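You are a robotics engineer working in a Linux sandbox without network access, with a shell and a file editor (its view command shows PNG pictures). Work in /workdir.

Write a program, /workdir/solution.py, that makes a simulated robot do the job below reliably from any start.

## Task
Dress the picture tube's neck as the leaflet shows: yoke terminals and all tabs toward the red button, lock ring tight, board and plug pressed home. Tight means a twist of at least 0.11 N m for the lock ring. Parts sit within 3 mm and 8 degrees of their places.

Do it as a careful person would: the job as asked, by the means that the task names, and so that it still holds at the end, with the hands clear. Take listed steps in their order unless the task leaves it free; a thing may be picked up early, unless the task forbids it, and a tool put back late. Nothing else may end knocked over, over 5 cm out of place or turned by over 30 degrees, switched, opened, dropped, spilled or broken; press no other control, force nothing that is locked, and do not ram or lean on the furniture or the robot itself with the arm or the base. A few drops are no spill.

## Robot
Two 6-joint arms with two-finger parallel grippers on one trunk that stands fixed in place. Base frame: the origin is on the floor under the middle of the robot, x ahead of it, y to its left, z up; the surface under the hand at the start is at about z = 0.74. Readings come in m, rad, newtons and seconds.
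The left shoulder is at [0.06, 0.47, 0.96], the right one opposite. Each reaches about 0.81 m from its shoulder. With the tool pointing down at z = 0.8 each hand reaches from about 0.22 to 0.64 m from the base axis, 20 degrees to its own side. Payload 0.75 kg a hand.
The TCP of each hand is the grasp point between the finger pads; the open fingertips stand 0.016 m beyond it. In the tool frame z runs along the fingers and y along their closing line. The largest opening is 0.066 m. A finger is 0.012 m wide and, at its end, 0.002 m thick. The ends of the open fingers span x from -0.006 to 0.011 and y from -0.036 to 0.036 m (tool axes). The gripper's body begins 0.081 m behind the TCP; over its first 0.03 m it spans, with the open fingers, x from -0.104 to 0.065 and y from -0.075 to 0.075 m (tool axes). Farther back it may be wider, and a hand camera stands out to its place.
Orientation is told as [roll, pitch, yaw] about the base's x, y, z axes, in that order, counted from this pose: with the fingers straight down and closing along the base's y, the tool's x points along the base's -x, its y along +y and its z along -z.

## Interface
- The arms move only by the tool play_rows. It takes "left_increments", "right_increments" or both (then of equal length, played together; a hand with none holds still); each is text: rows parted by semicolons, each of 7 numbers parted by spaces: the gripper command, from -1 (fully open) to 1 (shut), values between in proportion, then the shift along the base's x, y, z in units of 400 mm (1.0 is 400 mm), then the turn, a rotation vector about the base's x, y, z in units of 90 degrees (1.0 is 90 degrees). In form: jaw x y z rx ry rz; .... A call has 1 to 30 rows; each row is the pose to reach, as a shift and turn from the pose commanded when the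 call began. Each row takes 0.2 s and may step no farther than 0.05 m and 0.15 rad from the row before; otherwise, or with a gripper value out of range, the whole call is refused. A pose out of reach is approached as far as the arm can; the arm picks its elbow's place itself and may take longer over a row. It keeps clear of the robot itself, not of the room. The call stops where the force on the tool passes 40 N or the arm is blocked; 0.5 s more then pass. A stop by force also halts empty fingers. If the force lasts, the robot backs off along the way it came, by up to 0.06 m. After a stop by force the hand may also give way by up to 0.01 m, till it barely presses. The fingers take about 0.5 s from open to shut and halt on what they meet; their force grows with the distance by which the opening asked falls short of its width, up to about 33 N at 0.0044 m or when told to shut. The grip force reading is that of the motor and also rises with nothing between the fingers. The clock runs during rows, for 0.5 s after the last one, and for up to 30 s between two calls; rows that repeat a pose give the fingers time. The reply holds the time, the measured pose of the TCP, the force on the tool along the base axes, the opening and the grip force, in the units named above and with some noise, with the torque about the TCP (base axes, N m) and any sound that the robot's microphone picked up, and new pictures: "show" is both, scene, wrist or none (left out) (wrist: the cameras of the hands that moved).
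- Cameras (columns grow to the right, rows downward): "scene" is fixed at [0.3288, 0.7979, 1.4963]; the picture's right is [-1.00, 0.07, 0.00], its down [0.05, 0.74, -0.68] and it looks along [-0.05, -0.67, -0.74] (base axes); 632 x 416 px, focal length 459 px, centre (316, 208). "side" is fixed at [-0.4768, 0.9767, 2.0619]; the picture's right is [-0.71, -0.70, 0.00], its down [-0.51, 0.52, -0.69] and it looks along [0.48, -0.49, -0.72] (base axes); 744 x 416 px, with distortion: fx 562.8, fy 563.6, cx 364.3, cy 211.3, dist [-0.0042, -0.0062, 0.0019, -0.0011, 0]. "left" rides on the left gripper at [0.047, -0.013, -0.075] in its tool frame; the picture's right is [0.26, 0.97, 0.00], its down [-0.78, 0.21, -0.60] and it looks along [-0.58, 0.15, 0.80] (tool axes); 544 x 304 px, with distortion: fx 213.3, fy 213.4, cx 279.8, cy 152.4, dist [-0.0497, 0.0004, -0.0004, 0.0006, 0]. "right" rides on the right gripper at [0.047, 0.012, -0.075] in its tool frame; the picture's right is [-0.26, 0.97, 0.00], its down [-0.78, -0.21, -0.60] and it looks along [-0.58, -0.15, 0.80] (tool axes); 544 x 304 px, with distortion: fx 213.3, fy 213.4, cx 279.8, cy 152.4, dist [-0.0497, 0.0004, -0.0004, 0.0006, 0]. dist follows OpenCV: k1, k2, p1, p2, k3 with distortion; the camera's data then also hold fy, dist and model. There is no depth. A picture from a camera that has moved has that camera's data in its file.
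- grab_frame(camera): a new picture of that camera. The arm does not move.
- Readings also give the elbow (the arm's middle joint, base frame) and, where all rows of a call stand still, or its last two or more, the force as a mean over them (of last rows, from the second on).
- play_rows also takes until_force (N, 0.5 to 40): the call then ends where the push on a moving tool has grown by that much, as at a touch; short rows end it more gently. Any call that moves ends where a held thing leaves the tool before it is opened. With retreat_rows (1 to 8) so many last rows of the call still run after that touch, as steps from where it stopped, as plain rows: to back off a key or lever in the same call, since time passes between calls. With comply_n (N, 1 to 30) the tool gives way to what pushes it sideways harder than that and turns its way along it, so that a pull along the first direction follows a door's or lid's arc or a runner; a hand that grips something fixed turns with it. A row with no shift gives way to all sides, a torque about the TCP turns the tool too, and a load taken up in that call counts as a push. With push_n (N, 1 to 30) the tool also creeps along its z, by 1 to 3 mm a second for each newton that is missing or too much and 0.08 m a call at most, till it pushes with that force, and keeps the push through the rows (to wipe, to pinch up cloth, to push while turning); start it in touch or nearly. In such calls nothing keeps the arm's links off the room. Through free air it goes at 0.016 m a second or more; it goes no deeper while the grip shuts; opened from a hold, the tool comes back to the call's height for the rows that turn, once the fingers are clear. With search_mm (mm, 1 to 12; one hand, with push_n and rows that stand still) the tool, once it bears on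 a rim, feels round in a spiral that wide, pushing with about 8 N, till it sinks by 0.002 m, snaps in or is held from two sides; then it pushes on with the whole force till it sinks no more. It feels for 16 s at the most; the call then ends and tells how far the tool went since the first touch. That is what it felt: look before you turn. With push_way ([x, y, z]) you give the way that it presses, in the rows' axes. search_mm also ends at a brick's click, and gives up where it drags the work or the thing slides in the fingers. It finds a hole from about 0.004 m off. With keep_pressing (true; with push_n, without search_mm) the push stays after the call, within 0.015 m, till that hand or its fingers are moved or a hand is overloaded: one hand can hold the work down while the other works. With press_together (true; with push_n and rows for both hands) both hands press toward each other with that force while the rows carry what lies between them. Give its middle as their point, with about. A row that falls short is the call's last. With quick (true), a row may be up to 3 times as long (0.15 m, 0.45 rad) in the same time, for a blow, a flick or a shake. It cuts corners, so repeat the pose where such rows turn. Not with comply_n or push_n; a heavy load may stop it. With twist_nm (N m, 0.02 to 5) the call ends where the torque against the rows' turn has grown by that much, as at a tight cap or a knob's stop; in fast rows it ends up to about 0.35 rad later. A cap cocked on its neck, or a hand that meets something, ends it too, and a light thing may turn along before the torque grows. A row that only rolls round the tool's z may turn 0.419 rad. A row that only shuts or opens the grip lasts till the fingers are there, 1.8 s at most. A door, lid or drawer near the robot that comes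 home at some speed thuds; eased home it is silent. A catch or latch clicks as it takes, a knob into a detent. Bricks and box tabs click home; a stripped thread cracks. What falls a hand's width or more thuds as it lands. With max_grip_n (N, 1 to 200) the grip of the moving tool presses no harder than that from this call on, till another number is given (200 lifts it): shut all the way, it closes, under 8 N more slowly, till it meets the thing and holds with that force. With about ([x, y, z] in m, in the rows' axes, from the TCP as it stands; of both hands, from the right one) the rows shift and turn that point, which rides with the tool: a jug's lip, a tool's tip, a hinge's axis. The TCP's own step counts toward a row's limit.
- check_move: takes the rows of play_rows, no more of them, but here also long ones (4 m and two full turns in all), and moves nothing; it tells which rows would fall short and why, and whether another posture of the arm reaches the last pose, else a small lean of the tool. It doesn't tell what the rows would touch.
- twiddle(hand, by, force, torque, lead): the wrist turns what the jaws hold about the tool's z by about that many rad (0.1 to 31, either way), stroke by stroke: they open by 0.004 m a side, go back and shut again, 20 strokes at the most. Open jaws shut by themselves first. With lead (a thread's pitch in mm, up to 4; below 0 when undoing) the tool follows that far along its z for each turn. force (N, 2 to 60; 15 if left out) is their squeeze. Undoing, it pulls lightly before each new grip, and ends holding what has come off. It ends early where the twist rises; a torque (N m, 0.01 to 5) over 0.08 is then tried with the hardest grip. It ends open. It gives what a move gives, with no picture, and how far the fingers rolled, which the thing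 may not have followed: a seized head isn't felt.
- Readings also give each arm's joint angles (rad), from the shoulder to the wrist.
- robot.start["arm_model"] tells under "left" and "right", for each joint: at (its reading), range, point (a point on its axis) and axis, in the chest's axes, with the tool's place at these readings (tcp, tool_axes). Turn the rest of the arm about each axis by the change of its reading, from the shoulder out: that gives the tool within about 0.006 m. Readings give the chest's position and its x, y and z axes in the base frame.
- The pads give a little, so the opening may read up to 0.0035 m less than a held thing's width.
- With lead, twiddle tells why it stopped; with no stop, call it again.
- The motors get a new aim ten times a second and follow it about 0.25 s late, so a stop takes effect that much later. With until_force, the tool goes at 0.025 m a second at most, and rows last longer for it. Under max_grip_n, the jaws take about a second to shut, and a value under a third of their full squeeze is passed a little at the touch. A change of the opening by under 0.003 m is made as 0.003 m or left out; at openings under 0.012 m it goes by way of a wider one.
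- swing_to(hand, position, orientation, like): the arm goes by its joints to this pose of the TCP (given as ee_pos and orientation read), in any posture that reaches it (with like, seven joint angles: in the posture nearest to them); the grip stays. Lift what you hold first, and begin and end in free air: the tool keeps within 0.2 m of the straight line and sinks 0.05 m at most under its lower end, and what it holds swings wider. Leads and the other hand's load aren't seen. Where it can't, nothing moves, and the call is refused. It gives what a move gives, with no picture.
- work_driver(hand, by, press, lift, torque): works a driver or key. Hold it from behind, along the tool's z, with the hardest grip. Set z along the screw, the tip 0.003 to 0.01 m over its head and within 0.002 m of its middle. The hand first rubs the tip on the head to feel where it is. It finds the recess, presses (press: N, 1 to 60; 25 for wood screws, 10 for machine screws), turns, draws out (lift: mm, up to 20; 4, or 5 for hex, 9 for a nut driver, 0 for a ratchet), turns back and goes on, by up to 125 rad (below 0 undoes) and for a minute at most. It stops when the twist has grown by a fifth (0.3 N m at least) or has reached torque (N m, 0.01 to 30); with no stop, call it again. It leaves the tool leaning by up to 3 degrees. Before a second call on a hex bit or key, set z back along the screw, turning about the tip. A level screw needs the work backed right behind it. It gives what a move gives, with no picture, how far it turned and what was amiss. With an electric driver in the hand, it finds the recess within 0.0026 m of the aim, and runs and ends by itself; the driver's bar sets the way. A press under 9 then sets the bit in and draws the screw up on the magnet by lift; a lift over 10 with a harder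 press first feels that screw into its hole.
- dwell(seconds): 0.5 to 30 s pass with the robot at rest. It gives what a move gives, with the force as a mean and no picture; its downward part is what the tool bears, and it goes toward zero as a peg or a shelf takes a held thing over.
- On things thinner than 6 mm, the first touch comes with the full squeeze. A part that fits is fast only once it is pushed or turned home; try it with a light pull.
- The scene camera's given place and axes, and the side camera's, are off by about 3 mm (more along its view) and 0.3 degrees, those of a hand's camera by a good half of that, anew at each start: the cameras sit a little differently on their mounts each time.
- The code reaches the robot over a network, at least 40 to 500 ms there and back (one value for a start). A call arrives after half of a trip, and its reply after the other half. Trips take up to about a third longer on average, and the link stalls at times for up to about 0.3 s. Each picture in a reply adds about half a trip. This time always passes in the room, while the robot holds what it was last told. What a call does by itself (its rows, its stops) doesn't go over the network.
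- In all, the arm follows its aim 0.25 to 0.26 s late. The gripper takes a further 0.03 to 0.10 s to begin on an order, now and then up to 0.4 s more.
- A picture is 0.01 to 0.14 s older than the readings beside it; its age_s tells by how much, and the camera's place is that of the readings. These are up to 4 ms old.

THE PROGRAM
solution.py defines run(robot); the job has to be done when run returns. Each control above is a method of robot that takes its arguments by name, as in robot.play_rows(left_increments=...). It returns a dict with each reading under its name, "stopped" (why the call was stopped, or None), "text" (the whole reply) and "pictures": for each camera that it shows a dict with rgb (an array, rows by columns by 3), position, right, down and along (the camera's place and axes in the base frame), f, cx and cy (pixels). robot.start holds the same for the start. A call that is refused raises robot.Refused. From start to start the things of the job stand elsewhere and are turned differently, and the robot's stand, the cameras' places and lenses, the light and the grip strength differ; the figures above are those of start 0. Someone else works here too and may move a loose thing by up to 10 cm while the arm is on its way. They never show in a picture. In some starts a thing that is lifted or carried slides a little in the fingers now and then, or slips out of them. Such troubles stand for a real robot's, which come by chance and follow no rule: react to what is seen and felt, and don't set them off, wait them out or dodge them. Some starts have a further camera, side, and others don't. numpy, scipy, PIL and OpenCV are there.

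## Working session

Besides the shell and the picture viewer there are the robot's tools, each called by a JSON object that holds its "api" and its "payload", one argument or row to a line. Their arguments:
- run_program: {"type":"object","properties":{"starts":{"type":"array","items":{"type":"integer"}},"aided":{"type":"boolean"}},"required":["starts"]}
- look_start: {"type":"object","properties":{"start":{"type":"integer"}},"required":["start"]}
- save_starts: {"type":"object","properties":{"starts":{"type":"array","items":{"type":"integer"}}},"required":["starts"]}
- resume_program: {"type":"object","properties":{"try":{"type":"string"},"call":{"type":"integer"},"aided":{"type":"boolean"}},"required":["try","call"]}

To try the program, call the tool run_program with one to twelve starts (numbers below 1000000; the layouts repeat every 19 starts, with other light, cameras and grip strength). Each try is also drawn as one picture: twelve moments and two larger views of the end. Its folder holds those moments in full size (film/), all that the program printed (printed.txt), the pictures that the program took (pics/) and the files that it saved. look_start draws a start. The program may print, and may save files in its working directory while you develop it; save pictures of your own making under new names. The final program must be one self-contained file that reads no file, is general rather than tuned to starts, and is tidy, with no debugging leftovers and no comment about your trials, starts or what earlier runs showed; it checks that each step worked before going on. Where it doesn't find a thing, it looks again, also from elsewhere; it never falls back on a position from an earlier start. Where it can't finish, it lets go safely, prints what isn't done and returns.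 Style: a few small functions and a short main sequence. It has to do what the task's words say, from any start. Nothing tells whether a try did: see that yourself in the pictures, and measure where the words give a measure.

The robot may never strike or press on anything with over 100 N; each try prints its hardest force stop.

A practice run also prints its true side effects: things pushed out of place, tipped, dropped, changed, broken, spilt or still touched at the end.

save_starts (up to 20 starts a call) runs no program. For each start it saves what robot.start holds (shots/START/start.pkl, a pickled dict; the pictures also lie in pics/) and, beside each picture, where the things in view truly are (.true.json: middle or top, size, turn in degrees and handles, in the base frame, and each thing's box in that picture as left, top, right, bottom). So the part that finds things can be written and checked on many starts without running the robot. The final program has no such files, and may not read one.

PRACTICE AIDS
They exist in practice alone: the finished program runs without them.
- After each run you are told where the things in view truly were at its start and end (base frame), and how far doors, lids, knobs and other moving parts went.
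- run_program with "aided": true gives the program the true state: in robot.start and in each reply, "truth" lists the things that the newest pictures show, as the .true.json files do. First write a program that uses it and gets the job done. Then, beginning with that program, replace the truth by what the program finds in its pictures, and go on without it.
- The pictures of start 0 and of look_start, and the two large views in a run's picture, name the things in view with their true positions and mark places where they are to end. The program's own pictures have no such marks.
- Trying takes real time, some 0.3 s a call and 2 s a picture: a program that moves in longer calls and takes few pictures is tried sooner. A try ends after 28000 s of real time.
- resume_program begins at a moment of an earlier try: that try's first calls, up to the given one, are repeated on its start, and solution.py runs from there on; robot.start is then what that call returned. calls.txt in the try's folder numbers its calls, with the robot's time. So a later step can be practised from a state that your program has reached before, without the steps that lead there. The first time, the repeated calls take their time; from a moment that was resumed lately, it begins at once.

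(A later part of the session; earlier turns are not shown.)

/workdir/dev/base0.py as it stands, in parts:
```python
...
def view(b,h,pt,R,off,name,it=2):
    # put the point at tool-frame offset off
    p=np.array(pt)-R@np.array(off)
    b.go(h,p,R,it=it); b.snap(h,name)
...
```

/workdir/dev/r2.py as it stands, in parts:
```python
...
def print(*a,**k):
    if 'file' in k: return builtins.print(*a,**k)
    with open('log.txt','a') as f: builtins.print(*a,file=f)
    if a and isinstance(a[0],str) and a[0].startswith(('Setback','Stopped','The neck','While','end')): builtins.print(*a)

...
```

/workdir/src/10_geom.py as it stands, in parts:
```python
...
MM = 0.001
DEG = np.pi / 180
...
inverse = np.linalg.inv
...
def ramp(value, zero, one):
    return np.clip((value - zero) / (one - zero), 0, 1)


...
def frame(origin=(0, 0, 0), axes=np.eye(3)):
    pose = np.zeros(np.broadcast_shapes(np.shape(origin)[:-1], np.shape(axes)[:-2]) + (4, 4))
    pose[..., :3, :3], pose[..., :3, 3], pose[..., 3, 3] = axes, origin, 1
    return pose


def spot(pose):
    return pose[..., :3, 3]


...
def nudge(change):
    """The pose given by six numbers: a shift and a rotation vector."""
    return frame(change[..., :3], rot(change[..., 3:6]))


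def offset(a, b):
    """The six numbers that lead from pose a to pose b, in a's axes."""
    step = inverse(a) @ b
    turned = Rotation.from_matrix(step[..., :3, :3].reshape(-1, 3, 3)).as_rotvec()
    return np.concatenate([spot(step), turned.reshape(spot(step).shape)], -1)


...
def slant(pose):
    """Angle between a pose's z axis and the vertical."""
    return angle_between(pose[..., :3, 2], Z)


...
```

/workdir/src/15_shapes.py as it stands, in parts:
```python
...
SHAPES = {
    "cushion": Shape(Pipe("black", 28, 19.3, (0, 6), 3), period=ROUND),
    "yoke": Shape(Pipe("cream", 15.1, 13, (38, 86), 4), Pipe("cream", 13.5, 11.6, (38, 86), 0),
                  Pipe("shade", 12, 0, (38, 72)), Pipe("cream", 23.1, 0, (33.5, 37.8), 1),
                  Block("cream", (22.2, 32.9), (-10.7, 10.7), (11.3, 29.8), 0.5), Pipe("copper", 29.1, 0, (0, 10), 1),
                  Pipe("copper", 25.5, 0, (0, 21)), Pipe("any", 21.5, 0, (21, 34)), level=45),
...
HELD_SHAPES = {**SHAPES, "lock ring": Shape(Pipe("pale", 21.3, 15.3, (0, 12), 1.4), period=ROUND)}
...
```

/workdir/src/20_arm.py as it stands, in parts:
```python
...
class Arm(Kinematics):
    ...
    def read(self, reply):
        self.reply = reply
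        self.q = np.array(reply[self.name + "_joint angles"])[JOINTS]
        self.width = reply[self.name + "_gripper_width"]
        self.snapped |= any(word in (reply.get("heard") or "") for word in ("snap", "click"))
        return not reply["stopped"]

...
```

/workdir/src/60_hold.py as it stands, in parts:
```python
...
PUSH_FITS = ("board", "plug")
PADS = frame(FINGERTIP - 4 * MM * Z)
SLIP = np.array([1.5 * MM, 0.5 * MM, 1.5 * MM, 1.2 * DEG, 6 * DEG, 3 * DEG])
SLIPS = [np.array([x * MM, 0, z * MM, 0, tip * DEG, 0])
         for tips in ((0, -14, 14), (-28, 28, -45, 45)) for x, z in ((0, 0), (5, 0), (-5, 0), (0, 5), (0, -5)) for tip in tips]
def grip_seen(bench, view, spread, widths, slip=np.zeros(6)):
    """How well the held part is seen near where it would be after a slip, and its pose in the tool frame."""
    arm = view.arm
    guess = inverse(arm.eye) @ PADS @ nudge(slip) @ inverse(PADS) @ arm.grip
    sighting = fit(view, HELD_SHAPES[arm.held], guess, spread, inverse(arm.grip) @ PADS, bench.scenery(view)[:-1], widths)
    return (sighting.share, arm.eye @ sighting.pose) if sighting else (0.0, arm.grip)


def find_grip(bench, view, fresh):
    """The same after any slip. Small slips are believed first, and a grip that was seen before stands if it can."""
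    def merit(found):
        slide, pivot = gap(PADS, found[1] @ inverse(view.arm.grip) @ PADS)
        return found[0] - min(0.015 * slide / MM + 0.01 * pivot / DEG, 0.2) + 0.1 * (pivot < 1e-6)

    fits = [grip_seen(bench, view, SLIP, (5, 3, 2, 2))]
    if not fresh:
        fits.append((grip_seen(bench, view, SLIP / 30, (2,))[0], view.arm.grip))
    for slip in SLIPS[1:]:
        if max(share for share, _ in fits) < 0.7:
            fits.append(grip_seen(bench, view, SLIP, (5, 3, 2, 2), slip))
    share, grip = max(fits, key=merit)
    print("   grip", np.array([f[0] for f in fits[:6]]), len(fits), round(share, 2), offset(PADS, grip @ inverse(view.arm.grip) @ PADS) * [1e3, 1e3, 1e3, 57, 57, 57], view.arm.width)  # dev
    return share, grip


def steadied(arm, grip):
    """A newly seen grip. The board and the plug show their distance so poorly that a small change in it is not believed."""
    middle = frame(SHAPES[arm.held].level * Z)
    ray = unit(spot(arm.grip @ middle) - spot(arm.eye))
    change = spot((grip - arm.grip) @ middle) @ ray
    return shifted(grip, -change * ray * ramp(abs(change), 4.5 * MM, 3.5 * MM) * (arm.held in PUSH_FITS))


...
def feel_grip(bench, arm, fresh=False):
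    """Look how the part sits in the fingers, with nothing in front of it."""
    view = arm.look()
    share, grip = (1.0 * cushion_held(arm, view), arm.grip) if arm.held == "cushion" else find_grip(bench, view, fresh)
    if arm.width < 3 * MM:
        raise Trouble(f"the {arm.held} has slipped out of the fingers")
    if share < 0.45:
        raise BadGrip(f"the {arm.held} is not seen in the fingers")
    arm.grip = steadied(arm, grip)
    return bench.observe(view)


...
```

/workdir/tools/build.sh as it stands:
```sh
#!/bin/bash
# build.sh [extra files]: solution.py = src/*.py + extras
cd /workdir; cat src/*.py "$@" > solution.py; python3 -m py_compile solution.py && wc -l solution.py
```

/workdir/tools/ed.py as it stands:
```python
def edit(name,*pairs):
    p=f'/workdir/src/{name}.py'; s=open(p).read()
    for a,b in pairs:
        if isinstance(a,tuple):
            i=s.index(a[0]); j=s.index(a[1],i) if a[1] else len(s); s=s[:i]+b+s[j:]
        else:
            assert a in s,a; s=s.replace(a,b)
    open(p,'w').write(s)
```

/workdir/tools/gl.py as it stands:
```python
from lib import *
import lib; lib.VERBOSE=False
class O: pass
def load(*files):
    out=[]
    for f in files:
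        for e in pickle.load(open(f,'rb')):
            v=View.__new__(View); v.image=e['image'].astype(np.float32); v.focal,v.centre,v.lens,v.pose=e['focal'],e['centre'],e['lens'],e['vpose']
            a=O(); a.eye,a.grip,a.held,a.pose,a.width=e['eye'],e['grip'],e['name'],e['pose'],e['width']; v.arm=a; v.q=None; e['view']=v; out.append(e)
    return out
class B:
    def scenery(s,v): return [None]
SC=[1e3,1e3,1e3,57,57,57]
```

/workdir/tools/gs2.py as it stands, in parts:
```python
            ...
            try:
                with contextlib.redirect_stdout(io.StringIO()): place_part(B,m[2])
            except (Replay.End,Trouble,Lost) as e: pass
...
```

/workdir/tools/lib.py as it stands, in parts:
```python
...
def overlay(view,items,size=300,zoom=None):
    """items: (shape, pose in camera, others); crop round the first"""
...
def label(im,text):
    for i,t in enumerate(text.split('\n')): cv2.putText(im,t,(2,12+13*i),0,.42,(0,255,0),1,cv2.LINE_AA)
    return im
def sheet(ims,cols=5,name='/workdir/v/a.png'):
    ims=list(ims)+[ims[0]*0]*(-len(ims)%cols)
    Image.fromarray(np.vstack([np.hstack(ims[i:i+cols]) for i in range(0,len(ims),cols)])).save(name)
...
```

```bash
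cd /workdir/tools; sed -i 's/place_part(B,m\[2\])/fit_part(B,B.index)/' gs2.py; SRC=old/x48 timeout 570 python3 gs2.py /tmp/g48.pkl plug 048_start100 048_start101 048_start105; cat > y8.py <<'EOF'
from gl import *
E=load('/tmp/g48.pkl')
for e in E:
    v=e['view']; a=v.arm; oth=[(SHAPES[k[0]],p) for k,p in e['others'] if k]
    b=B(); b.scenery=lambda v:oth+[None]
    r=[grip_seen(b,v,SLIP*k,w) for k,w in ((1/30,(2,)),(1/6,(3,2)),(1,(5,3,2,2)))]
    t=e['truth'][1]
    print(e['d'][4:],e['n'],'true tilt',t and t['tilt'],'believed %.0f'%(slant(e['pose']@e['grip'])/DEG),*['| %.2f %.0f %s'%(s,slant(e['pose']@g)/DEG,(offset(PADS,g@inverse(a.grip)@PADS)*SC).round(1)[[0,2,4]]) for s,g in r])
EOF
python3 y8.py
```

```text
048_start100 808 41
048_start101 1211 67
048_start105 824 79
start100 886 true tilt 90 believed 89 | 0.91 89 [-0. -0. -0.] | 0.91 89 [-0.1 -0.  -0.1] | 0.94 89 [-0.3  0.4 -0.3]
start100 891 true tilt 1 believed 1 | 0.65 1 [-0. -0.  0.] | 0.86 0 [-0.2 -0.1  0.5] | 0.68 1 [-0.3 -0.   1.2]
start100 895 true tilt 1 believed 0 | 0.86 0 [-0. -0.  0.] | 1.00 0 [-0.3 -0.1  0.6] | 1.00 1 [-0.2 -0.5  1.6]
start100 897 true tilt 2 believed 1 | 0.54 1 [-0. -0. -0.] | 0.58 1 [-0.  -0.  -0.2] | 0.81 1 [ 0.1 -0.4  0.1]
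start100 900 true tilt 1 believed 0 | 0.50 0 [ 0.  0. -0.] | 0.50 0 [ 0.1  0.  -0. ] | 0.48 0 [ 0.1  0.  -0.1]
start100 902 true tilt 2 believed 0 | 1.00 0 [ 0.  0. -0.] | 0.96 0 [ 0.1  0.1 -0. ] | 0.96 1 [ 0.1  0.1 -0.1]
start100 904 true tilt 2 believed 1 | 0.42 1 [ 0.  0. -0.] | 0.42 1 [ 0.  0. -0.] | 0.41 1 [ 0.  0. -0.]
start100 907 true tilt 1 believed 0 | 0.55 0 [ 0. -0. -0.] | 0.50 0 [ 0.  0. -0.] | 0.48 0 [ 0.  0. -0.]
start100 909 true tilt 2 believed 1 | 1.00 1 [0. 0. 0.] | 1.00 1 [0.1 0.  0. ] | 1.00 1 [ 0.3 -0.2 -0. ]
start100 918 true tilt 3 believed 0 | 0.65 0 [0. 0. 0.] | 0.61 0 [0.2 0.1 0.2] | 0.61 0 [0.2 0.  0.6]
start100 920 true tilt 3 believed 1 | 0.77 1 [ 0.  0. -0.] | 0.71 1 [0.2 0.1 0. ] | 0.54 1 [ 0.3  0.1 -0.1]
start100 923 true tilt 3 believed 0 | 0.42 0 [ 0.  0. -0.] | 0.39 0 [ 0.2  0.1 -0.1] | 0.46 0 [0.3 0.2 0.2]
start100 925 true tilt 3 believed 1 | 0.96 1 [0. 0. 0.] | 0.89 0 [0.1 0.1 0.3] | 0.89 0 [0.2 0.1 0.5]
start100 930 true tilt 3 believed 1 | 0.85 1 [0. 0. 0.] | 0.86 0 [0.3 0.1 0.2] | 0.82 0 [0.3 0.1 0.3]
start100 933 true tilt 3 believed 0 | 0.85 0 [0. 0. 0.] | 0.82 0 [0.2 0.1 0.1] | 0.54 0 [0.3 0.1 0.4]
start100 936 true tilt 4 believed 0 | 0.81 0 [0. 0. 0.] | 0.79 0 [0.2 0.1 0.1] | 0.79 1 [0.2 0.  0.3]
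start100 938 true tilt 3 believed 1 | 1.00 1 [0. 0. 0.] | 0.93 0 [0.2 0.1 0.4] | 0.93 1 [0.2 0.  1.2]
start100 942 true tilt 88 believed 90 | 0.42 90 [ 0.  0. -0.] | 0.39 90 [ 0.2  0.1 -0.1] | 0.92 85 [0.2 0.7 5. ]
start100 985 true tilt 89 believed 89 | 0.89 89 [-0. -0.  0.] | 0.92 89 [-0.2 -0.1  0.3] | 0.92 87 [-0.2  0.1  2.4]
start100 991 true tilt 2 believed 0 | 0.92 0 [ 0.  0. -0.] | 0.82 1 [ 0.2  0.  -0.7] | 0.46 2 [ 0.2  0.7 -1.9]
start100 996 true tilt 1 believed 0 | 0.46 0 [ 0.  0. -0.] | 0.86 1 [ 0.2  0.  -0.6] | 0.48 2 [ 0.2  0.6 -1.7]
start100 1002 true tilt 1 believed 0 | 0.50 0 [ 0.  0. -0.] | 0.89 1 [ 0.2  0.1 -0.6] | 0.55 5 [ 0.2 -0.1 -4.8]
start100 1005 true tilt 0 believed 0 | 0.52 0 [ 0.  0. -0.] | 0.89 0 [ 0.2  0.1 -0.6] | 0.62 4 [ 0.2  0.2 -4.8]
start100 1007 true tilt 1 believed 0 | 0.72 0 [ 0.  0. -0.] | 0.85 1 [ 0.2  0.1 -0.6] | 0.76 5 [ 0.2 -0.  -5.1]
start100 1010 true tilt 1 believed 0 | 0.48 0 [ 0.  0. -0.] | 0.85 1 [ 0.2  0.1 -0.6] | 0.45 2 [ 0.2  0.6 -1.6]
start100 1013 true tilt 0 believed 0 | 0.48 0 [ 0.  0. -0.] | 0.86 0 [ 0.2  0.1 -0.6] | 0.48 1 [ 0.2  0.6 -1.6]
start100 1015 true tilt 1 believed 1 | 0.73 1 [ 0.  0. -0.] | 0.86 1 [ 0.2  0.  -0.6] | 0.76 5 [ 0.1  0.1 -5.3]
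start100 1022 true tilt 1 believed 0 | 0.46 0 [ 0.  0. -0.] | 0.86 1 [ 0.2  0.1 -0.6] | 0.50 2 [ 0.2  0.7 -1.9]
start100 1025 true tilt 0 believed 0 | 0.58 0 [ 0.  0. -0.] | 0.86 0 [ 0.3  0.1 -0.6] | 0.60 5 [ 0.2  0.2 -4.8]
start100 1027 true tilt 1 believed 1 | 0.79 1 [ 0.  0. -0.] | 0.86 1 [ 0.3  0.1 -0.6] | 0.84 4 [ 0.5 -0.4 -3.9]
start100 1031 true tilt 0 believed 0 | 0.46 0 [ 0.  0. -0.] | 0.89 1 [ 0.2  0.1 -0.5] | 0.46 2 [ 0.2  0.6 -1.7]
start100 1033 true tilt 0 believed 0 | 0.62 0 [ 0.  0. -0.] | 0.79 1 [ 0.3  0.1 -0.6] | 0.48 5 [ 0.2  0.  -4.9]
start100 1036 true tilt 4 believed 0 | 0.88 0 [ 0.  0. -0.] | 0.87 1 [ 0.2  0.  -0.9] | 0.88 7 [ 0.3 -0.3 -6.7]
start100 1038 true tilt 4 believed 0 | 0.92 0 [ 0.  0. -0.] | 0.86 1 [ 0.2  0.  -0.9] | 0.70 8 [ 0.4 -0.5 -7.7]
start100 1042 true tilt 94 believed 89 | 0.68 89 [ 0.  0. -0.] | 0.69 90 [ 0.1 -0.  -0.3] | 0.76 92 [ 0.2 -0.2 -2.5]
start100 1107 true tilt 90 believed 90 | 0.76 90 [ 0.1  0.  -0. ] | 0.74 90 [ 0.2  0.2 -0.2] | 0.77 90 [-0.2  1.  -0.3]
start100 1112 true tilt 1 believed 1 | 0.40 1 [ 0.  0. -0.] | 0.58 0 [ 0.1  0.2 -1.1] | 0.58 0 [-1.1  2.5 -1.3]
start100 1114 true tilt 14 believed 1 | 0.59 1 [0. 0. 0.] | 0.57 1 [0.  0.1 0.1] | 0.69 1 [-0.8  1.4  0.2]
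start100 1116 true tilt 17 believed 1 | 0.90 1 [-0. -0. -0.] | 0.92 0 [-0.  -0.  -0.1] | 0.92 1 [-0.5  0.7  0.1]
start100 1118 true tilt 17 believed 0 | 0.88 0 [-0. -0. -0.] | 0.90 0 [-0.   0.  -0.1] | 0.90 1 [-0.4  0.7 -0.4]
start100 1121 true tilt 17 believed 0 | 0.96 0 [-0. -0. -0.] | 1.00 0 [-0.1 -0.  -0.2] | 0.96 1 [-0.1 -0.1 -0.4]
start101 1235 true tilt 90 believed 90 | 0.38 90 [-0. -0. -0.] | 1.00 89 [-1.1 -0.5  0.4] | 1.00 89 [-1.3 -0.6  0.4]
start101 1243 true tilt 0 believed 0 | 0.00 0 [ 0. -0. -0.] | 0.74 1 [ 1.5  0.6 -0.9] | 0.90 4 [ 1.4  1.5 -4.1]
start101 1246 true tilt 4 believed 0 | 0.88 0 [-0. -0.  0.] | 0.88 0 [-0.2 -0.1  0.2] | 0.93 0 [-0.7  1.2 -0. ]
start101 1248 true tilt 4 believed 0 | 0.85 0 [-0. -0.  0.] | 0.82 0 [-0.2 -0.   0. ] | 0.90 0 [-0.7  1.1 -0.3]
start101 1253 true tilt 3 believed 0 | 0.88 0 [-0. -0.  0.] | 0.75 0 [-0.2 -0.   0.1] | 0.90 0 [-0.5  0.6  0.2]
start101 1256 true tilt 3 believed 0 | 0.78 0 [-0. -0.  0.] | 0.83 1 [-0.2 -0.1  0.1] | 0.86 3 [-0.8  1.2 -3.6]
start101 1258 true tilt 3 believed 0 | 0.88 0 [-0. -0.  0.] | 0.88 0 [-0.2 -0.1  0.2] | 0.93 0 [-0.7  1.   0.1]
start101 1264 true tilt 1 believed 0 | 0.88 0 [-0. -0.  0.] | 0.88 0 [-0.2 -0.1 -0.1] | 0.88 1 [-0.5  0.5 -0.6]
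start101 1268 true tilt 1 believed 0 | 0.76 0 [-0. -0.  0.] | 0.75 0 [-0.2 -0.1 -0. ] | 0.85 5 [-0.8  0.9 -5.4]
start101 1271 true tilt 1 believed 0 | 0.86 0 [-0. -0.  0.] | 0.89 0 [-0.2 -0.1 -0. ] | 0.92 5 [-0.8  0.8 -4.9]
start101 1273 true tilt 1 believed 0 | 0.88 0 [-0. -0.  0.] | 0.88 0 [-0.2 -0.1 -0. ] | 0.90 0 [-0.5  0.5 -0.4]
start101 1277 true tilt 1 believed 0 | 0.88 0 [-0. -0.  0.] | 0.88 0 [-0.2 -0.1 -0. ] | 0.90 0 [-0.3 -0.  -0.1]
start101 1280 true tilt 2 believed 0 | 0.89 0 [-0. -0.  0.] | 0.84 0 [-0.2 -0.1  0. ] | 0.94 4 [-0.7  0.9 -4.3]
start101 1282 true tilt 2 believed 0 | 0.88 0 [-0. -0.  0.] | 0.90 0 [-0.2 -0.1  0.1] | 0.93 1 [-0.5  0.8 -0.1]
start101 1287 true tilt 2 believed 0 | 0.88 0 [-0. -0.  0.] | 0.90 0 [-0.2 -0.1  0.2] | 0.90 0 [-0.5  0.6  0.2]
start101 1290 true tilt 2 believed 1 | 0.82 1 [-0. -0.  0.] | 0.81 1 [-0.2 -0.1  0. ] | 0.82 4 [-0.7  1.  -4.1]
start101 1292 true tilt 2 believed 0 | 0.90 0 [-0. -0.  0.] | 0.90 0 [-0.2 -0.1 -0.1] | 0.93 1 [-0.5  0.6 -0.4]
start101 1295 true tilt 88 believed 90 | 0.54 90 [-0. -0.  0.] | 0.53 90 [-0.2 -0.1  0.1] | 0.57 93 [-0.8  1.2 -3.6]
start101 1337 true tilt 89 believed 89 | 0.46 89 [-0. -0.  0.] | 0.48 89 [-0.2 -0.1  0.2] | 0.48 89 [-0.2 -0.1  0.3]
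start101 1343 true tilt 1 believed 1 | 0.91 1 [ 0.  0. -0.] | 0.91 1 [ 0.  -0.  -0.2] | 0.78 2 [ 0.  -0.1 -1.1]
start101 1345 true tilt 1 believed 1 | 0.83 1 [-0. -0. -0.] | 0.87 1 [-0.  -0.  -0.1] | 0.74 2 [-0.  -0.1 -1. ]
start101 1350 true tilt 1 believed 0 | 0.87 0 [-0. -0.  0.] | 0.78 0 [-0.1 -0.  -0. ] | 0.74 1 [-0.1 -0.1 -0.4]
start101 1353 true tilt 0 believed 1 | 0.87 1 [-0. -0.  0.] | 0.91 1 [-0.1 -0.  -0. ] | 0.83 0 [-0.1 -0.1 -0.2]
start101 1355 true tilt 1 believed 0 | 1.00 0 [ 0.  0. -0.] | 1.00 1 [ 0.  -0.  -0.3] | 0.96 2 [ 0.1 -0.1 -1.7]
start101 1358 true tilt 1 believed 0 | 1.00 0 [-0. -0. -0.] | 1.00 1 [-0.  -0.  -0.1] | 0.91 2 [-0.  -0.1 -1. ]
start101 1361 true tilt 0 believed 0 | 1.00 0 [-0. -0.  0.] | 1.00 0 [-0.1 -0.  -0. ] | 0.96 1 [-0.1 -0.1 -0.4]
start105 907 true tilt 106 believed 105 | 0.65 105 [0. 0. 0.] | 0.67 106 [0.3 0.2 0.7] | 0.71 106 [-0.2  1.3  0.6]
start105 913 true tilt 0 believed 0 | 0.15 0 [ 0.  0. -0.] | 0.23 1 [ 0.3  0.2 -0.8] | 0.67 2 [1.  3.5 1.4]
start105 915 true tilt 11 believed 1 | 0.57 1 [0. 0. 0.] | 0.54 0 [0.  0.  0.1] | 0.76 2 [-0.9  1.4  1.3]
start105 922 true tilt 9 believed 0 | 0.53 0 [-0. -0. -0.] | 0.59 1 [-0.1  0.1 -0.4] | 0.76 1 [-1.1  2.1 -0.5]
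start105 925 true tilt 9 believed 1 | 0.64 1 [-0.  0. -0.] | 0.66 1 [-0.1  0.   0.1] | 0.70 5 [-1.2  2.   5. ]
start105 927 true tilt 9 believed 0 | 0.57 0 [-0. -0. -0.] | 0.56 1 [-0.1  0.1 -0.5] | 0.75 2 [-1.   2.1 -2. ]
start105 935 true tilt 11 believed 0 | 0.55 0 [0. 0. 0.] | 0.55 0 [0.  0.1 0.3] | 0.77 4 [-1.3  1.8  3.8]
start105 938 true tilt 11 believed 1 | 0.61 1 [0. 0. 0.] | 0.60 1 [0.  0.1 0.3] | 0.68 5 [-1.3  1.9  4.7]
start105 940 true tilt 12 believed 1 | 0.59 1 [0. 0. 0.] | 0.58 1 [0.  0.1 0.2] | 0.64 4 [-1.2  1.6  3.5]
start105 944 true tilt 11 believed 0 | 0.57 0 [0. 0. 0.] | 0.57 0 [-0.   0.1  0. ] | 0.69 0 [-0.8  1.6 -0.1]
start105 945 true tilt 11 believed 0 | 0.59 0 [0. 0. 0.] | 0.58 0 [0.1 0.1 0.3] | 0.77 4 [-1.5  2.3  3.4]
start105 948 true tilt 10 believed 0 | 0.59 0 [0. 0. 0.] | 0.60 0 [0.1 0.1 0.1] | 0.66 1 [-0.6  1.4  0.8]
```

```bash
cd /workdir/tools; cat > y9.py <<'EOF'
from gl import *
E=load('/tmp/g48.pkl'); ims=[]
for e in E:
    if (e['d'][-3:],e['n']) in [('105',907),('105',913),('105',915),('105',944),('100',1107),('100',1112),('100',1114),('101',1235),('101',1243),('100',996)]:
        v=e['view']; t=e['truth'][1]; oth=[(SHAPES[k[0]],p) for k,p in e['others'] if k]
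        print(e['d'],e['n'],'true centre in tool',(inverse(e['pose'])@[*t['centre'],1])[:3]*1e3,'believed',spot(e['grip']@frame(4*MM*Z))*1e3,t['tilt'],t['yaw'],'lean %.0f'%(180-slant(e['pose'])/DEG))
        ims.append(label(overlay(v,[(HELD_SHAPES['plug'],inverse(e['eye'])@e['grip'],oth)],300,45),f"{e['d'][4:]} {e['n']}"))
sheet(ims,5)
EOF
python3 y9.py; grep -A8 "checkpoint 824" ../runs/048_start105/log.txt | head -0; grep -n "grip" ../runs/048_start105/log.txt | tail -8 | cut -c1-160;  grep -n "grip" ../runs/048_start100/log.txt | tail -4 | cut -c1-160
```

```text
048_start100 996 true centre in tool [ 0.68  1.03 14.2 ] believed [ 0.73  0.01 14.27] 1 -90.0 lean 57
048_start100 1107 true centre in tool [ 5.81 -1.71 15.28] believed [ 6.17  0.01 15.49] 90 -90.0 lean 22
048_start100 1112 true centre in tool [ 6.56 -1.16 14.74] believed [ 6.42  0.   15.65] 1 -91.0 lean 66
048_start100 1114 true centre in tool [ 6.84 -1.36 14.84] believed [ 5.85 -0.41 16.34] 14 -91.0 lean 53
048_start101 1235 true centre in tool [ 1.2   5.48 12.49] believed [ 1.3   0.01 13.98] 90 -180.0 lean 30
048_start101 1243 true centre in tool [ 3.31 -0.73 18.81] believed [ 0.01  0.   13.36] 0 90.0 lean 59
048_start105 907 true centre in tool [ 6.7   2.08 16.33] believed [ 6.91 -0.01 15.95] 106 42.0 lean 41
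048_start105 913 true centre in tool [10.77  1.94 13.82] believed [ 7.29  0.45 16.16] 0 90.0 lean 68
048_start105 915 true centre in tool [10.73  2.3  14.58] believed [ 8.79  0.08 17.68] 11 90.0 lean 57
048_start105 944 true centre in tool [10.67  2.78 13.97] believed [ 8.55  0.05 17.63] 11 89.0 lean 56
165:   grip [0.85 0.85] 2 0.85 [ 0. -0.  0. -0.  0. -0.] 0.0406
212:   grip [0.67 0.73] 2 0.67 [ 0.66  0.12  0.16 -0.64 -3.4  -0.07] 0.0114
213:   grip [0.73 0.76] 2 0.76 [ 0.  0.  0.  0.  0. -0.] 0.0114
245:   grip [0.71] 1 0.71 [-0.2   0.27  1.33 -0.29  0.63 -0.01] 0.0187
246:   grip [0.66 0.15 0.75] 3 0.75 [  1.25  -0.62   3.01   0.02 -10.6   -1.06] 0.0187
248:   grip [0.76 0.59] 2 0.76 [-0.91 -0.38  1.43 -0.19  1.25 -0.11] 0.0187
252:   grip [0.75 0.57] 2 0.75 [-0.96 -0.27  2.09 -1.04 -2.05 -0.44] 0.0187
255:   grip [0.65 0.59 0.63 0.59 0.   0.39] 12 0.59 [-0. -0. -0.  0.  0.  0.] 0.0187
300:   grip [0.77] 1 0.77 [-0.17 -0.11  0.98 -0.13 -0.26 -0.5 ] 0.0189
301:   grip [0.61 0.4  0.8 ] 3 0.8 [ -0.67  -0.71   1.99  -0.12 -13.35  -0.5 ] 0.0189
303:   grip [0.69 0.59 0.58 0.69 0.   0.46] 11 0.88 [-2.11 -0.85  4.26  0.15 -2.92  0.  ] 0.0189
305:   grip [0.92 0.9 ] 2 0.9 [-0.  0.  0.  0. -0. -0.] 0.0189
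```

View /workdir/v/a.png

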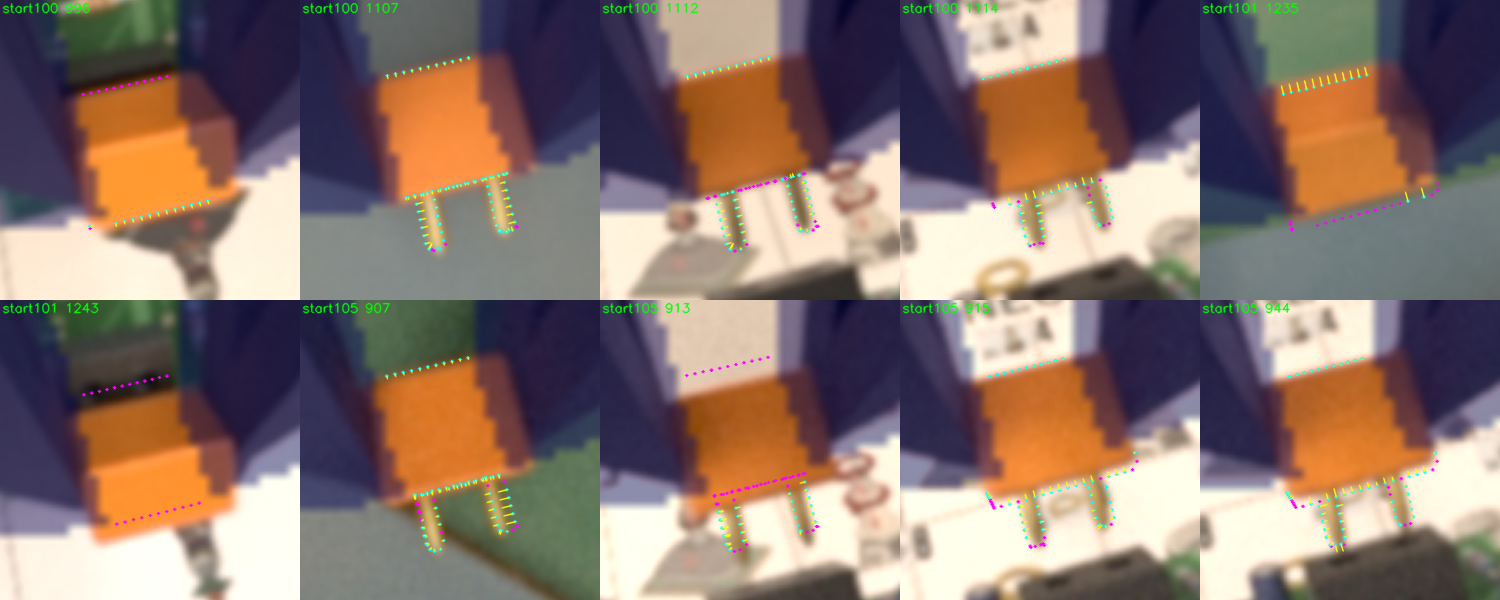

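```bash
cd /workdir; cat > /tmp/e3.py <<'EOF'
exec(open('/workdir/tools/ed.py').read())
edit('60_hold',
 ('''    guess = inverse(arm.eye) @ PADS @ nudge(slip)''','''    spread = spread * (FLAT_SIDED if arm.held in PUSH_FITS else 1)
    guess = inverse(arm.eye) @ PADS @ nudge(slip)'''),
 ('''SLIPS = [np''','''FLAT_SIDED = np.array([1, 1, 1, 0.5, 0.12, 0.3])  # such a part may slide in the fingers, but it hardly pivots
SLIPS = [np'''),
 ('''        if max(share for share, _ in fits) < 0.7:''','''        if max(share for share, _ in fits) < 0.7 and not (slip[4] and view.arm.held in PUSH_FITS):'''),
 ('''    if share < 0.45:''','''    if share < (0.35 if arm.held in PUSH_FITS else 0.45):'''))
EOF
python3 /tmp/e3.py; cd tools; cat > y8.py <<'EOF'
from gl import *
import lib; lib.print=lambda *a:None
E=load('/tmp/g48.pkl')
for e in E:
    v=e['view']; a=v.arm; oth=[(SHAPES[k[0]],p) for k,p in e['others'] if k]
    b=B(); b.scenery=lambda v:oth+[None]
    s,g=find_grip(b,v,False); g=steadied(a,g)
    t=e['truth'][1]; o=(offset(PADS,g@inverse(a.grip)@PADS)*SC).round(1)
    if abs(o).max()>.6 or s<.6: print(e['d'][4:],e['n'],'%.2f'%s,o)
EOF
python3 y8.py; cd ..; tools/build.sh dev/rec.py dev/x6.py
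```

```text
start100 1112 0.76 [-2.2 -0.7  4.4  0.   0.1 -0.4]
start100 1114 0.86 [-2.4 -0.8  4.2  0.  -0.2 -0.1]
start101 1235 1.00 [-1.3  0.  -0.6 -0.   0.   0.2]
start101 1243 0.86 [ 1.8 -0.1  0.9 -0.  -0.   0.2]
start101 1295 0.54 [-0.  0. -0. -0. -0. -0.]
start101 1337 0.46 [-0.  0.  0. -0. -0. -0.]
start105 913 0.75 [ 2.1 -0.4  1.   0.1 -0.3 -0.3]
start105 915 0.81 [-1.1 -0.4  1.9  0.1 -0.  -0.1]
start105 935 0.55 [-0. -0. -0.  0.  0.  0.]
start105 940 0.59 [-0. -0. -0.  0.  0.  0.]
start105 944 0.74 [-2.1 -0.8  4.1 -0.   0.  -0. ]
start105 945 0.59 [-0. -0. -0.  0.  0.  0.]
start105 948 0.59 [-0. -0. -0.  0.  0.  0.]
2184 solution.py
```

```bash
cd /workdir; cat > /tmp/e3.py <<'EOF'
exec(open('/workdir/tools/ed.py').read())
edit('60_hold',
 ('''so poorly that a small change in it is not believed."""''','''so poorly that a change in it is not believed."""'''),
 (''' * ramp(abs(change), 4.5 * MM, 3.5 * MM) * ''',''' * '''))
EOF
python3 /tmp/e3.py; tools/build.sh dev/rec.py dev/x6.py
```

```text
2184 solution.py
```

{"api": "run_program", "payload": {
  "starts": [100,105,110],
  "aided": true
}}

```text
start 100: the program ran to its end; ended at 558 s after 239 calls; force stops 0; side effects: pt plug is still touched; picture: runs/049_start100/film.png
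truly, at the start (base frame, m): rubber cushion middle [0.285, 0.16, 0.759], turned -90.0 degrees; deflection yoke middle [0.378, 0.228, 0.791], turned -142.0 degrees; magnet ring middle [0.365, -0.31, 0.758], turned -90.0 degrees; magnet ring middle [0.29, 0.24, 0.758], turned 90.0 degrees; spacer ring middle [0.37, 0.315, 0.757], turned -90.0 degrees; magnet ring middle [0.28, -0.235, 0.758], turned -90.0 degrees; magnet ring middle [0.28, 0.315, 0.758], turned -90.0 degrees; spacer ring middle [0.285, -0.16, 0.757], turned -90.0 degrees; magnet ring middle [0.29, -0.31, 0.758], turned 90.0 degrees; magnet ring middle [0.365, -0.235, 0.758], turned -90.0 degrees; lock ring middle [0.257, -0.042, 0.754], turned -116.0 degrees; neck board middle [0.434, -0.176, 0.76], turned 104.0 degrees; spark gap plug middle [0.341, -0.388, 0.746], turned -11.0 degrees; picture tube middle [0.375, 0.0, 0.841], turned -90.0 degrees; tube job board middle [0.44, 0.0, 0.752], turned -90.0 degrees; tube leaflet middle [0.601, 0.0, 0.881], turned -90.0 degrees
truly, at the end (base frame, m): rubber cushion middle [0.285, 0.16, 0.759], turned -90.0 degrees; deflection yoke middle [0.378, 0.228, 0.791], turned -142.0 degrees; magnet ring middle [0.365, -0.31, 0.758], turned -90.0 degrees; magnet ring middle [0.291, 0.24, 0.758], turned 90.0 degrees; spacer ring middle [0.37, 0.315, 0.757], turned -90.0 degrees; magnet ring middle [0.28, -0.235, 0.758], turned -90.0 degrees; magnet ring middle [0.28, 0.315, 0.758], turned -90.0 degrees; spacer ring middle [0.285, -0.16, 0.757], turned -90.0 degrees; magnet ring middle [0.29, -0.31, 0.758], turned 90.0 degrees; magnet ring middle [0.365, -0.235, 0.758], turned -90.0 degrees; lock ring middle [0.257, -0.042, 0.754], turned -116.0 degrees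; neck board middle [0.372, 0.003, 0.935], turned -86.0 degrees; spark gap plug middle [0.37, 0.0, 0.959], turned -85.0 degrees; picture tube middle [0.372, 0.003, 0.841], turned -88.0 degrees; tube job board middle [0.44, 0.0, 0.752], turned -90.0 degrees; tube leaflet middle [0.601, 0.0, 0.881], turned -90.0 degrees
array([ 0., -1., 24.]), -90.0, 3)
      own 1 (array([ 0.,  0., 23.]), -90.0, 4) [-2.7, -5.4, 8.2] False
      own 2 (array([ 0.,  0., 22.]), -90.0, 4) [-2.9, -5.3, 6.5] False
      own 3 (array([ 0.,  1., 22.]), -89.0, 4) [0.1, -0.6, 6.3] False
      seen [ 0.37  0.08 -2.5   0.51  0.92  0.64] 0.42 tipped 0.3 (array([-1.,  1., 23.]), -89.0, 4)
      back (array([-1.,  0., 35.]), -89.0, 4)
   grip [0.88 0.8 ] 2 0.8 [ 0.  0. -0. -0.  0. -0.] 0.0189
   miss [ 0.75 -0.94 -0.11 -0.14 -0.03  0.12] shift [ 0.22 -0.01 -0.14]
   miss [ 0.51  0.66  0.31 -0.03  0.06 -0.22] shift [ 0.13  0.15 -0.13]
TRIAL builtin 0 1.5 209 (array([ 0., -2., 27.]), -90.0, 3)
  [210] STOP play_rows stopped in row 3 (right hand): it sank and bears again, or is held from two sides; the commanded pose is now the measured one
  [210] text: the right tool went since the first touch: [-0.0002, -0.0004, -0.004]
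      builtin (array([-1.,  0., 21.]), -90.0, 4) [-1.1, 0.4, 1.7] False stopped in row 3 (right hand): it sank and bears again, or is held from two sides; the commanded pose is now the measured one
      seen [ 0.27  0.15 -4.7  -1.47  1.5  -0.31] 0.54 tipped 0.2 (array([-1.,  0., 21.]), -90.0, 4)
      back (array([-1.,  1., 32.]), -90.0, 4)
   grip [0.81 0.76] 2 0.76 [ 0.  0. -0. -0.  0. -0.] 0.0189
   miss [ 0.22  0.08 -0.54 -0.34 -0.22 -0.37] shift [0.23 0.28 0.03]
TRIAL own -1.5 0 218 (array([ 1.,  0., 27.]), -91.0, 2)
      wiggled (array([ 4.,  0., 24.]), -90.0, 3)
      own 1 (array([ 3.,  0., 24.]), -90.0, 3) [0.2, 1.2, 9.6] False
      own 2 (array([ 3.,  0., 24.]), -90.0, 4) [-1.5, -0.6, 8.3] False
      own 3 (array([ 4.,  1., 24.]), -90.0, 4) [-1.6, -5.3, 9.0] False
      seen [-3.57  0.98 -1.04  0.14  1.08  0.19] 0.76 tipped 0.3 (array([ 4.,  0., 24.]), -90.0, 4)
      back (array([ 3., -1., 39.]), -90.0, 3)
   grip [0.96 0.92] 2 0.92 [ 0.  0. -0. -0.  0. -0.] 0.0189
   miss [ 1.16 -0.47 -0.62 -0.26 -0.23  0.01] shift [ 0.16  0.17 -0.02]
   miss [ 0.41  0.04 -0.61 -0.02  0.01 -0.14] shift [0.13 0.17 0.03]
TRIAL builtin -1.5 0 234 (array([ 1.,  1., 27.]), -90.0, 2)
  [235] text: the right tool went since the first touch: [-0.002, -0.0021, -0.0038]
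      builtin (array([-1.,  0., 20.]), -88.0, 4) [7.0, 12.1, 8.1] False None
      seen [ 0.16  0.57 -4.9  -1.7   1.88  2.68] 0.69 tipped 0.2 (array([-1.,  0., 20.]), -88.0, 4)
      back (array([-1., -3., 24.]), -85.0, 6)
   grip [0.74 0.77] 2 0.77 [ 0.  0. -0. -0.  0. -0.] 0.0189
   lost spacer 0.0773308548799066
Stopped: stuck.

start 105: the program ran to its end; ended at 403 s after 171 calls; force stops 0; side effects: pt plug is still touched; picture: runs/049_start105/film.png
truly, at the start (base frame, m): rubber cushion middle [0.285, 0.16, 0.759], turned -90.0 degrees; deflection yoke middle [0.375, 0.221, 0.791], turned 67.0 degrees; magnet ring middle [0.365, -0.31, 0.758], turned -90.0 degrees; magnet ring middle [0.29, 0.24, 0.758], turned 90.0 degrees; spacer ring middle [0.37, 0.315, 0.757], turned -90.0 degrees; magnet ring middle [0.28, -0.235, 0.758], turned -90.0 degrees; magnet ring middle [0.28, 0.315, 0.758], turned -90.0 degrees; spacer ring middle [0.285, -0.16, 0.757], turned -90.0 degrees; magnet ring middle [0.29, -0.31, 0.758], turned 90.0 degrees; magnet ring middle [0.365, -0.235, 0.758], turned -90.0 degrees; lock ring middle [0.261, -0.033, 0.754], turned 171.0 degrees; neck board middle [0.455, -0.18, 0.76], turned -90.0 degrees; spark gap plug middle [0.247, -0.367, 0.752], turned 42.0 degrees; picture tube middle [0.375, 0.0, 0.841], turned -90.0 degrees; tube job board middle [0.44, 0.0, 0.752], turned -90.0 degrees; tube leaflet middle [0.601, 0.0, 0.881], turned -90.0 degrees
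truly, at the end (base frame, m): rubber cushion middle [0.285, 0.16, 0.759], turned -90.0 degrees; deflection yoke middle [0.375, 0.221, 0.791], turned 67.0 degrees; magnet ring middle [0.365, -0.31, 0.758], turned -90.0 degrees; magnet ring middle [0.29, 0.24, 0.758], turned 90.0 degrees; spacer ring middle [0.37, 0.315, 0.757], turned -90.0 degrees; magnet ring middle [0.28, -0.235, 0.758], turned -90.0 degrees; magnet ring middle [0.28, 0.315, 0.758], turned -90.0 degrees; spacer ring middle [0.285, -0.16, 0.757], turned -90.0 degrees; magnet ring middle [0.29, -0.31, 0.758], turned 90.0 degrees; magnet ring middle [0.365, -0.235, 0.758], turned -90.0 degrees; lock ring middle [0.261, -0.033, 0.754], turned 171.0 degrees; neck board middle [0.375, 0.0, 0.935], turned -90.0 degrees; spark gap plug middle [0.374, -0.001, 0.956], turned 91.0 degrees; picture tube middle [0.375, 0.0, 0.841], turned -90.0 degrees; tube job board middle [0.44, 0.0, 0.752], turned -90.0 degrees; tube leaflet middle [0.601, 0.0, 0.881], turned -90.0 degrees
12 32.8 [-0.56 -0.7  -0.86  0.19 -0.03 -0.08]
   grip [0.68 0.29 0.32 0.66 0.66] 5 0.68 [ 0.12  0.08  1.18  0.04 -0.32  0.04] 0.0112
   grip [0.66 0.68 0.34 0.39 0.67 0.65] 6 0.68 [ 0.  0.  0.  0. -0.  0.] 0.0112
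   miss [ 0.14 -1.45 -1.38  0.03 -0.03  0.06] shift [-0.32 -0.59 -0.1 ]
   miss [-0.25 -0.61 -0.06 -0.14 -0.08  0.  ] shift [-0.19 -0.28  0.04]
   entered [-0.35 -0.06 -6.26 -0.6  -0.18 -0.04] share 0.76 tipped 0.5 [4.6, 7.9, 4.3]
   down [-0.37  0.09  0.6  -0.01  0.03  0.12] -17.3 [6.0, 8.6, 4.4]
   press 8 [4.2, 6.6, 16.1] [ 0.15  0.2  -0.61] False
   press 12 [4.4, 5.5, 17.7] [-0.34  0.18 -1.59] False
   press 16 [-5.1, -7.3, 12.9] [-0.26  0.31 -0.37] False
  [113] text: heard: snap
   press 20 [-5.6, -8.9, 14.7] [-0.39  0.13 -1.79] True
== checkpoint 119 plug cpu 100
   direct 3.055956042973391 ferry 4.083832417963556 48 121.457316728
plug right cost 3.06 lean 68 True [-0.14  0.47  2.46  0.88  0.84 -0.14] cpu 121 260.9
   mark [-0.28 -0.62 -0.17  0.   -0.65  0.3 ] False 0.92
   mark [-0.15 -0.76 -0.09  0.03 -1.62  0.71] False 0.89
   width 0.0189 0.02 32.6 [ 0.73  0.18  0.5  -0.04  0.01  0.23]
   grip [0.7] 1 0.7 [-0.96 -0.14  1.91 -0.1  -0.28  0.21] 0.0189
== checkpoint 142 held cpu 124
REFUSED swing_to it found no way there; nothing moved
   grip [0.76 0.64] 2 0.64 [ 0.  0.  0. -0.  0.  0.] 0.0187
   miss [ 0.05 -0.04  0.62  0.29 -0.16 -0.03] shift [-0. -0. -0.]
lean 67.24370149305429
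   miss [-0.23 -0.02 -0.27 -0.04  0.03  0.11] shift [-0. -0. -0.]
TRIAL own 0 0 155 (array([-1., -1., 26.]), 90.0, 2)
      wiggled (array([ 0.,  0., 23.]), 90.0, 1)
      own 1 (array([ 0.,  0., 22.]), 90.0, 1) [-1.1, -3.7, 6.2] False
      own 2 (array([ 0.,  0., 21.]), 90.0, 1) [0.3, 0.2, 6.7] False
      own 3 (array([ 0.,  0., 20.]), 91.0, 1) [1.1, 1.6, 6.1] False
      seen [ 0.74  0.65 -4.49 -0.91 -0.99  0.79] 0.68 tipped 0.2 (array([ 0.,  0., 20.]), 91.0, 1)
      back (array([ 0., -1., 30.]), 91.0, 2)
   grip [0.75 0.66] 2 0.66 [ 0.  0.  0. -0.  0.  0.] 0.0187
   miss [-0.39  0.44 -0.51  0.14  0.19  0.18] shift [-0. -0. -0.]
TRIAL builtin 0 0 166 (array([-1.,  0., 26.]), 90.0, 2)
  [167] text: the right tool went since the first touch: [-0.001, -0.0016, -0.0035]
      builtin (array([ 0.,  0., 20.]), 91.0, 2) [7.4, 0.3, 6.3] False None
      seen [ 0.52 -0.15 -4.44  1.21 -2.93  0.16] 0.75 tipped 0.7 (array([ 0.,  0., 20.]), 91.0, 2)
      back (array([-1., -1., 21.]), 91.0, 4)
   grip [0.79 0.71] 2 0.71 [ 0.  0.  0. -0.  0.  0.] 0.0187
Stopped: stuck.

start 110: the program ran to its end; ended at 292 s after 155 calls; force stops 0; side effects: pt plug is still touched; picture: runs/049_start110/film.png
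truly, at the start (base frame, m): rubber cushion middle [0.335, 0.26, 0.759], turned -90.0 degrees; deflection yoke middle [0.495, 0.428, 0.791], turned 145.0 degrees; magnet ring middle [0.415, -0.21, 0.758], turned -90.0 degrees; magnet ring middle [0.34, 0.34, 0.758], turned 90.0 degrees; spacer ring middle [0.42, 0.415, 0.757], turned -90.0 degrees; magnet ring middle [0.33, -0.135, 0.758], turned -90.0 degrees; magnet ring middle [0.33, 0.415, 0.758], turned -90.0 degrees; spacer ring middle [0.335, -0.06, 0.757], turned -90.0 degrees; magnet ring middle [0.34, -0.21, 0.758], turned 90.0 degrees; magnet ring middle [0.415, -0.135, 0.758], turned -90.0 degrees; lock ring middle [0.42, -0.06, 0.754], turned -90.0 degrees; neck board middle [0.505, -0.08, 0.76], turned -90.0 degrees; spark gap plug middle [0.498, -0.247, 0.754], turned -120.0 degrees; picture tube middle [0.425, 0.1, 0.841], turned -90.0 degrees; tube job board middle [0.49, 0.1, 0.752], turned -90.0 degrees; tube leaflet middle [0.651, 0.1, 0.881], turned -90.0 degrees
truly, at the end (base frame, m): rubber cushion middle [0.335, 0.26, 0.759], turned -90.0 degrees; deflection yoke middle [0.495, 0.428, 0.791], turned 145.0 degrees; magnet ring middle [0.415, -0.21, 0.758], turned -90.0 degrees; magnet ring middle [0.34, 0.34, 0.758], turned 90.0 degrees; spacer ring middle [0.42, 0.415, 0.757], turned -90.0 degrees; magnet ring middle [0.33, -0.135, 0.758], turned -90.0 degrees; magnet ring middle [0.33, 0.415, 0.758], turned -90.0 degrees; spacer ring middle [0.335, -0.06, 0.757], turned -90.0 degrees; magnet ring middle [0.34, -0.21, 0.758], turned 90.0 degrees; magnet ring middle [0.415, -0.135, 0.758], turned -90.0 degrees; lock ring middle [0.42, -0.06, 0.754], turned -90.0 degrees; neck board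 middle [0.425, 0.1, 0.935], turned -90.0 degrees; spark gap plug middle [0.425, 0.1, 0.963], turned 90.0 degrees; picture tube middle [0.425, 0.1, 0.841], turned -90.0 degrees; tube job board middle [0.49, 0.1, 0.752], turned -90.0 degrees; tube leaflet middle [0.651, 0.1, 0.881], turned -90.0 degrees

   found holder 0.81 [ 513.31 -173.1   748.  ] 1.0429986875432182e-14
   found cushion 0.62 [339.48 262.13 756.  ] -3.2499336081879337e-15
   found spacer 0.61 [341.1  -56.34 756.  ] -8.000566633189055e-15
   found spacer 0.57 [423.74 417.77 756.  ] 1.2871005539280352e-16
   found lock ring 0.54 [425.85 -58.64 748.  ] 2.544628898220106e-15
   found board 0.53 [511.66 -78.35 748.  ] 1.0429986875432182e-14
   found plug 0.48 [ 507.26 -248.71  754.  ] 139.994763206665
   examined plug [ 507.73 -246.03  754.84] slant 89 [np.float64(0.81), np.float64(0.78), np.float64(0.93)]
== checkpoint 62 board cpu 53
   pads [np.float64(1.74), np.float64(-0.45)]
   examined board [510.38 -77.31 749.19] slant 1 [np.float64(0.71), np.float64(0.84), np.float64(0.79)]
board right cost 0.78 lean 48 True [ 0.48  0.9   1.33  1.14  0.86 -1.84] cpu 75 147.5
   mark [ 0.01 -0.01  0.4  -0.16  0.39 -0.11] True 0.72
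   mark [ 0.11  0.08 -0.06 -0.02  0.04 -0.39] True 0.74
   width 0.0114 0.012 33.1 [-0.66 -0.64 -0.22 -0.03 -0.09  0.33]
   grip [0.61 0.2  0.   0.61 0.22] 5 0.61 [ 1.07 -0.06 -0.74 -0.37 -0.67 -0.2 ] 0.0114
   grip [0.76 0.79] 2 0.79 [ 0.  0.  0. -0. -0.  0.] 0.0114
   miss [ 1.98 -0.3   0.05  0.16  0.01 -0.04] shift [ 0.41 -0.03 -0.55]
   grip [0.79 0.78] 2 0.78 [ 0.  0.  0. -0. -0.  0.] 0.0114
   miss [-0.98  0.39 -0.89  0.12 -0.1   0.17] shift [ 0.45  0.33 -0.57]
   miss [ 2.44  1.68 -0.12  0.32 -0.17  0.17] shift [ 0.52  0.93 -1.11]
   miss [-0.81 -0.12 -0.95 -0.01 -0.2   0.06] shift [-0. -0. -0.]
   entered [ 0.82  0.07 -7.54 -0.27 -0.11 -0.23] share 0.72 tipped 0.4 [-5.3, -5.2, -2.3]
   down [ 0.46 -1.23  2.29 -0.27  0.16  0.17] -17.3 [3.4, 3.0, 0.7]
   press 8 [1.8, 1.0, 11.9] [ 1.08 -0.34 -1.76] False
   press 12 [1.8, -0.6, 13.7] [ 1.18 -0.7  -2.44] False
   press 16 [-1.7, -2.6, 15.4] [ 1.36 -0.6  -2.48] False
  [114] text: heard: snap
   press 20 [-3.1, -4.8, 18.6] [ 1.14 -0.85 -3.97] True
== checkpoint 120 plug cpu 83
plug right cost 0.84 lean 83 True [ 0.52  0.71  1.51 -0.14  0.89 -1.98] cpu 84 226.0
   mark [-0.21 -0.26 -0.03  0.08 -0.8   1.26] True 0.93
   mark [ 0.02 -0.41 -0.1  -0.   -0.01  0.04] True 0.82
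   width 0.0187 0.02 32.5 [-0.8   0.74  0.49 -0.18 -0.21 -0.16]
   grip [0.62 0.08 0.19 0.71] 4 0.71 [-1.86 -0.63  3.48 -0.13 -0.16 -0.04] 0.0187
== checkpoint 146 held cpu 88
REFUSED swing_to it found no way there; nothing moved
   grip [0.43 0.31 0.45 0.   0.44 0.43] 6 0.31 [-0. -0.  0.  0.  0. -0.] 0.0187
Stopped: the plug is not seen in the fingers.
```

```bash
cd /workdir; for s in 100; do grep -E "TRIAL|own|builtin|wiggled|seen|back|lean|text" runs/049_start$s/log.txt | cut -c1-170; done
```

```text
grep: runs/049_start100/log.txt: No such file or directory
```

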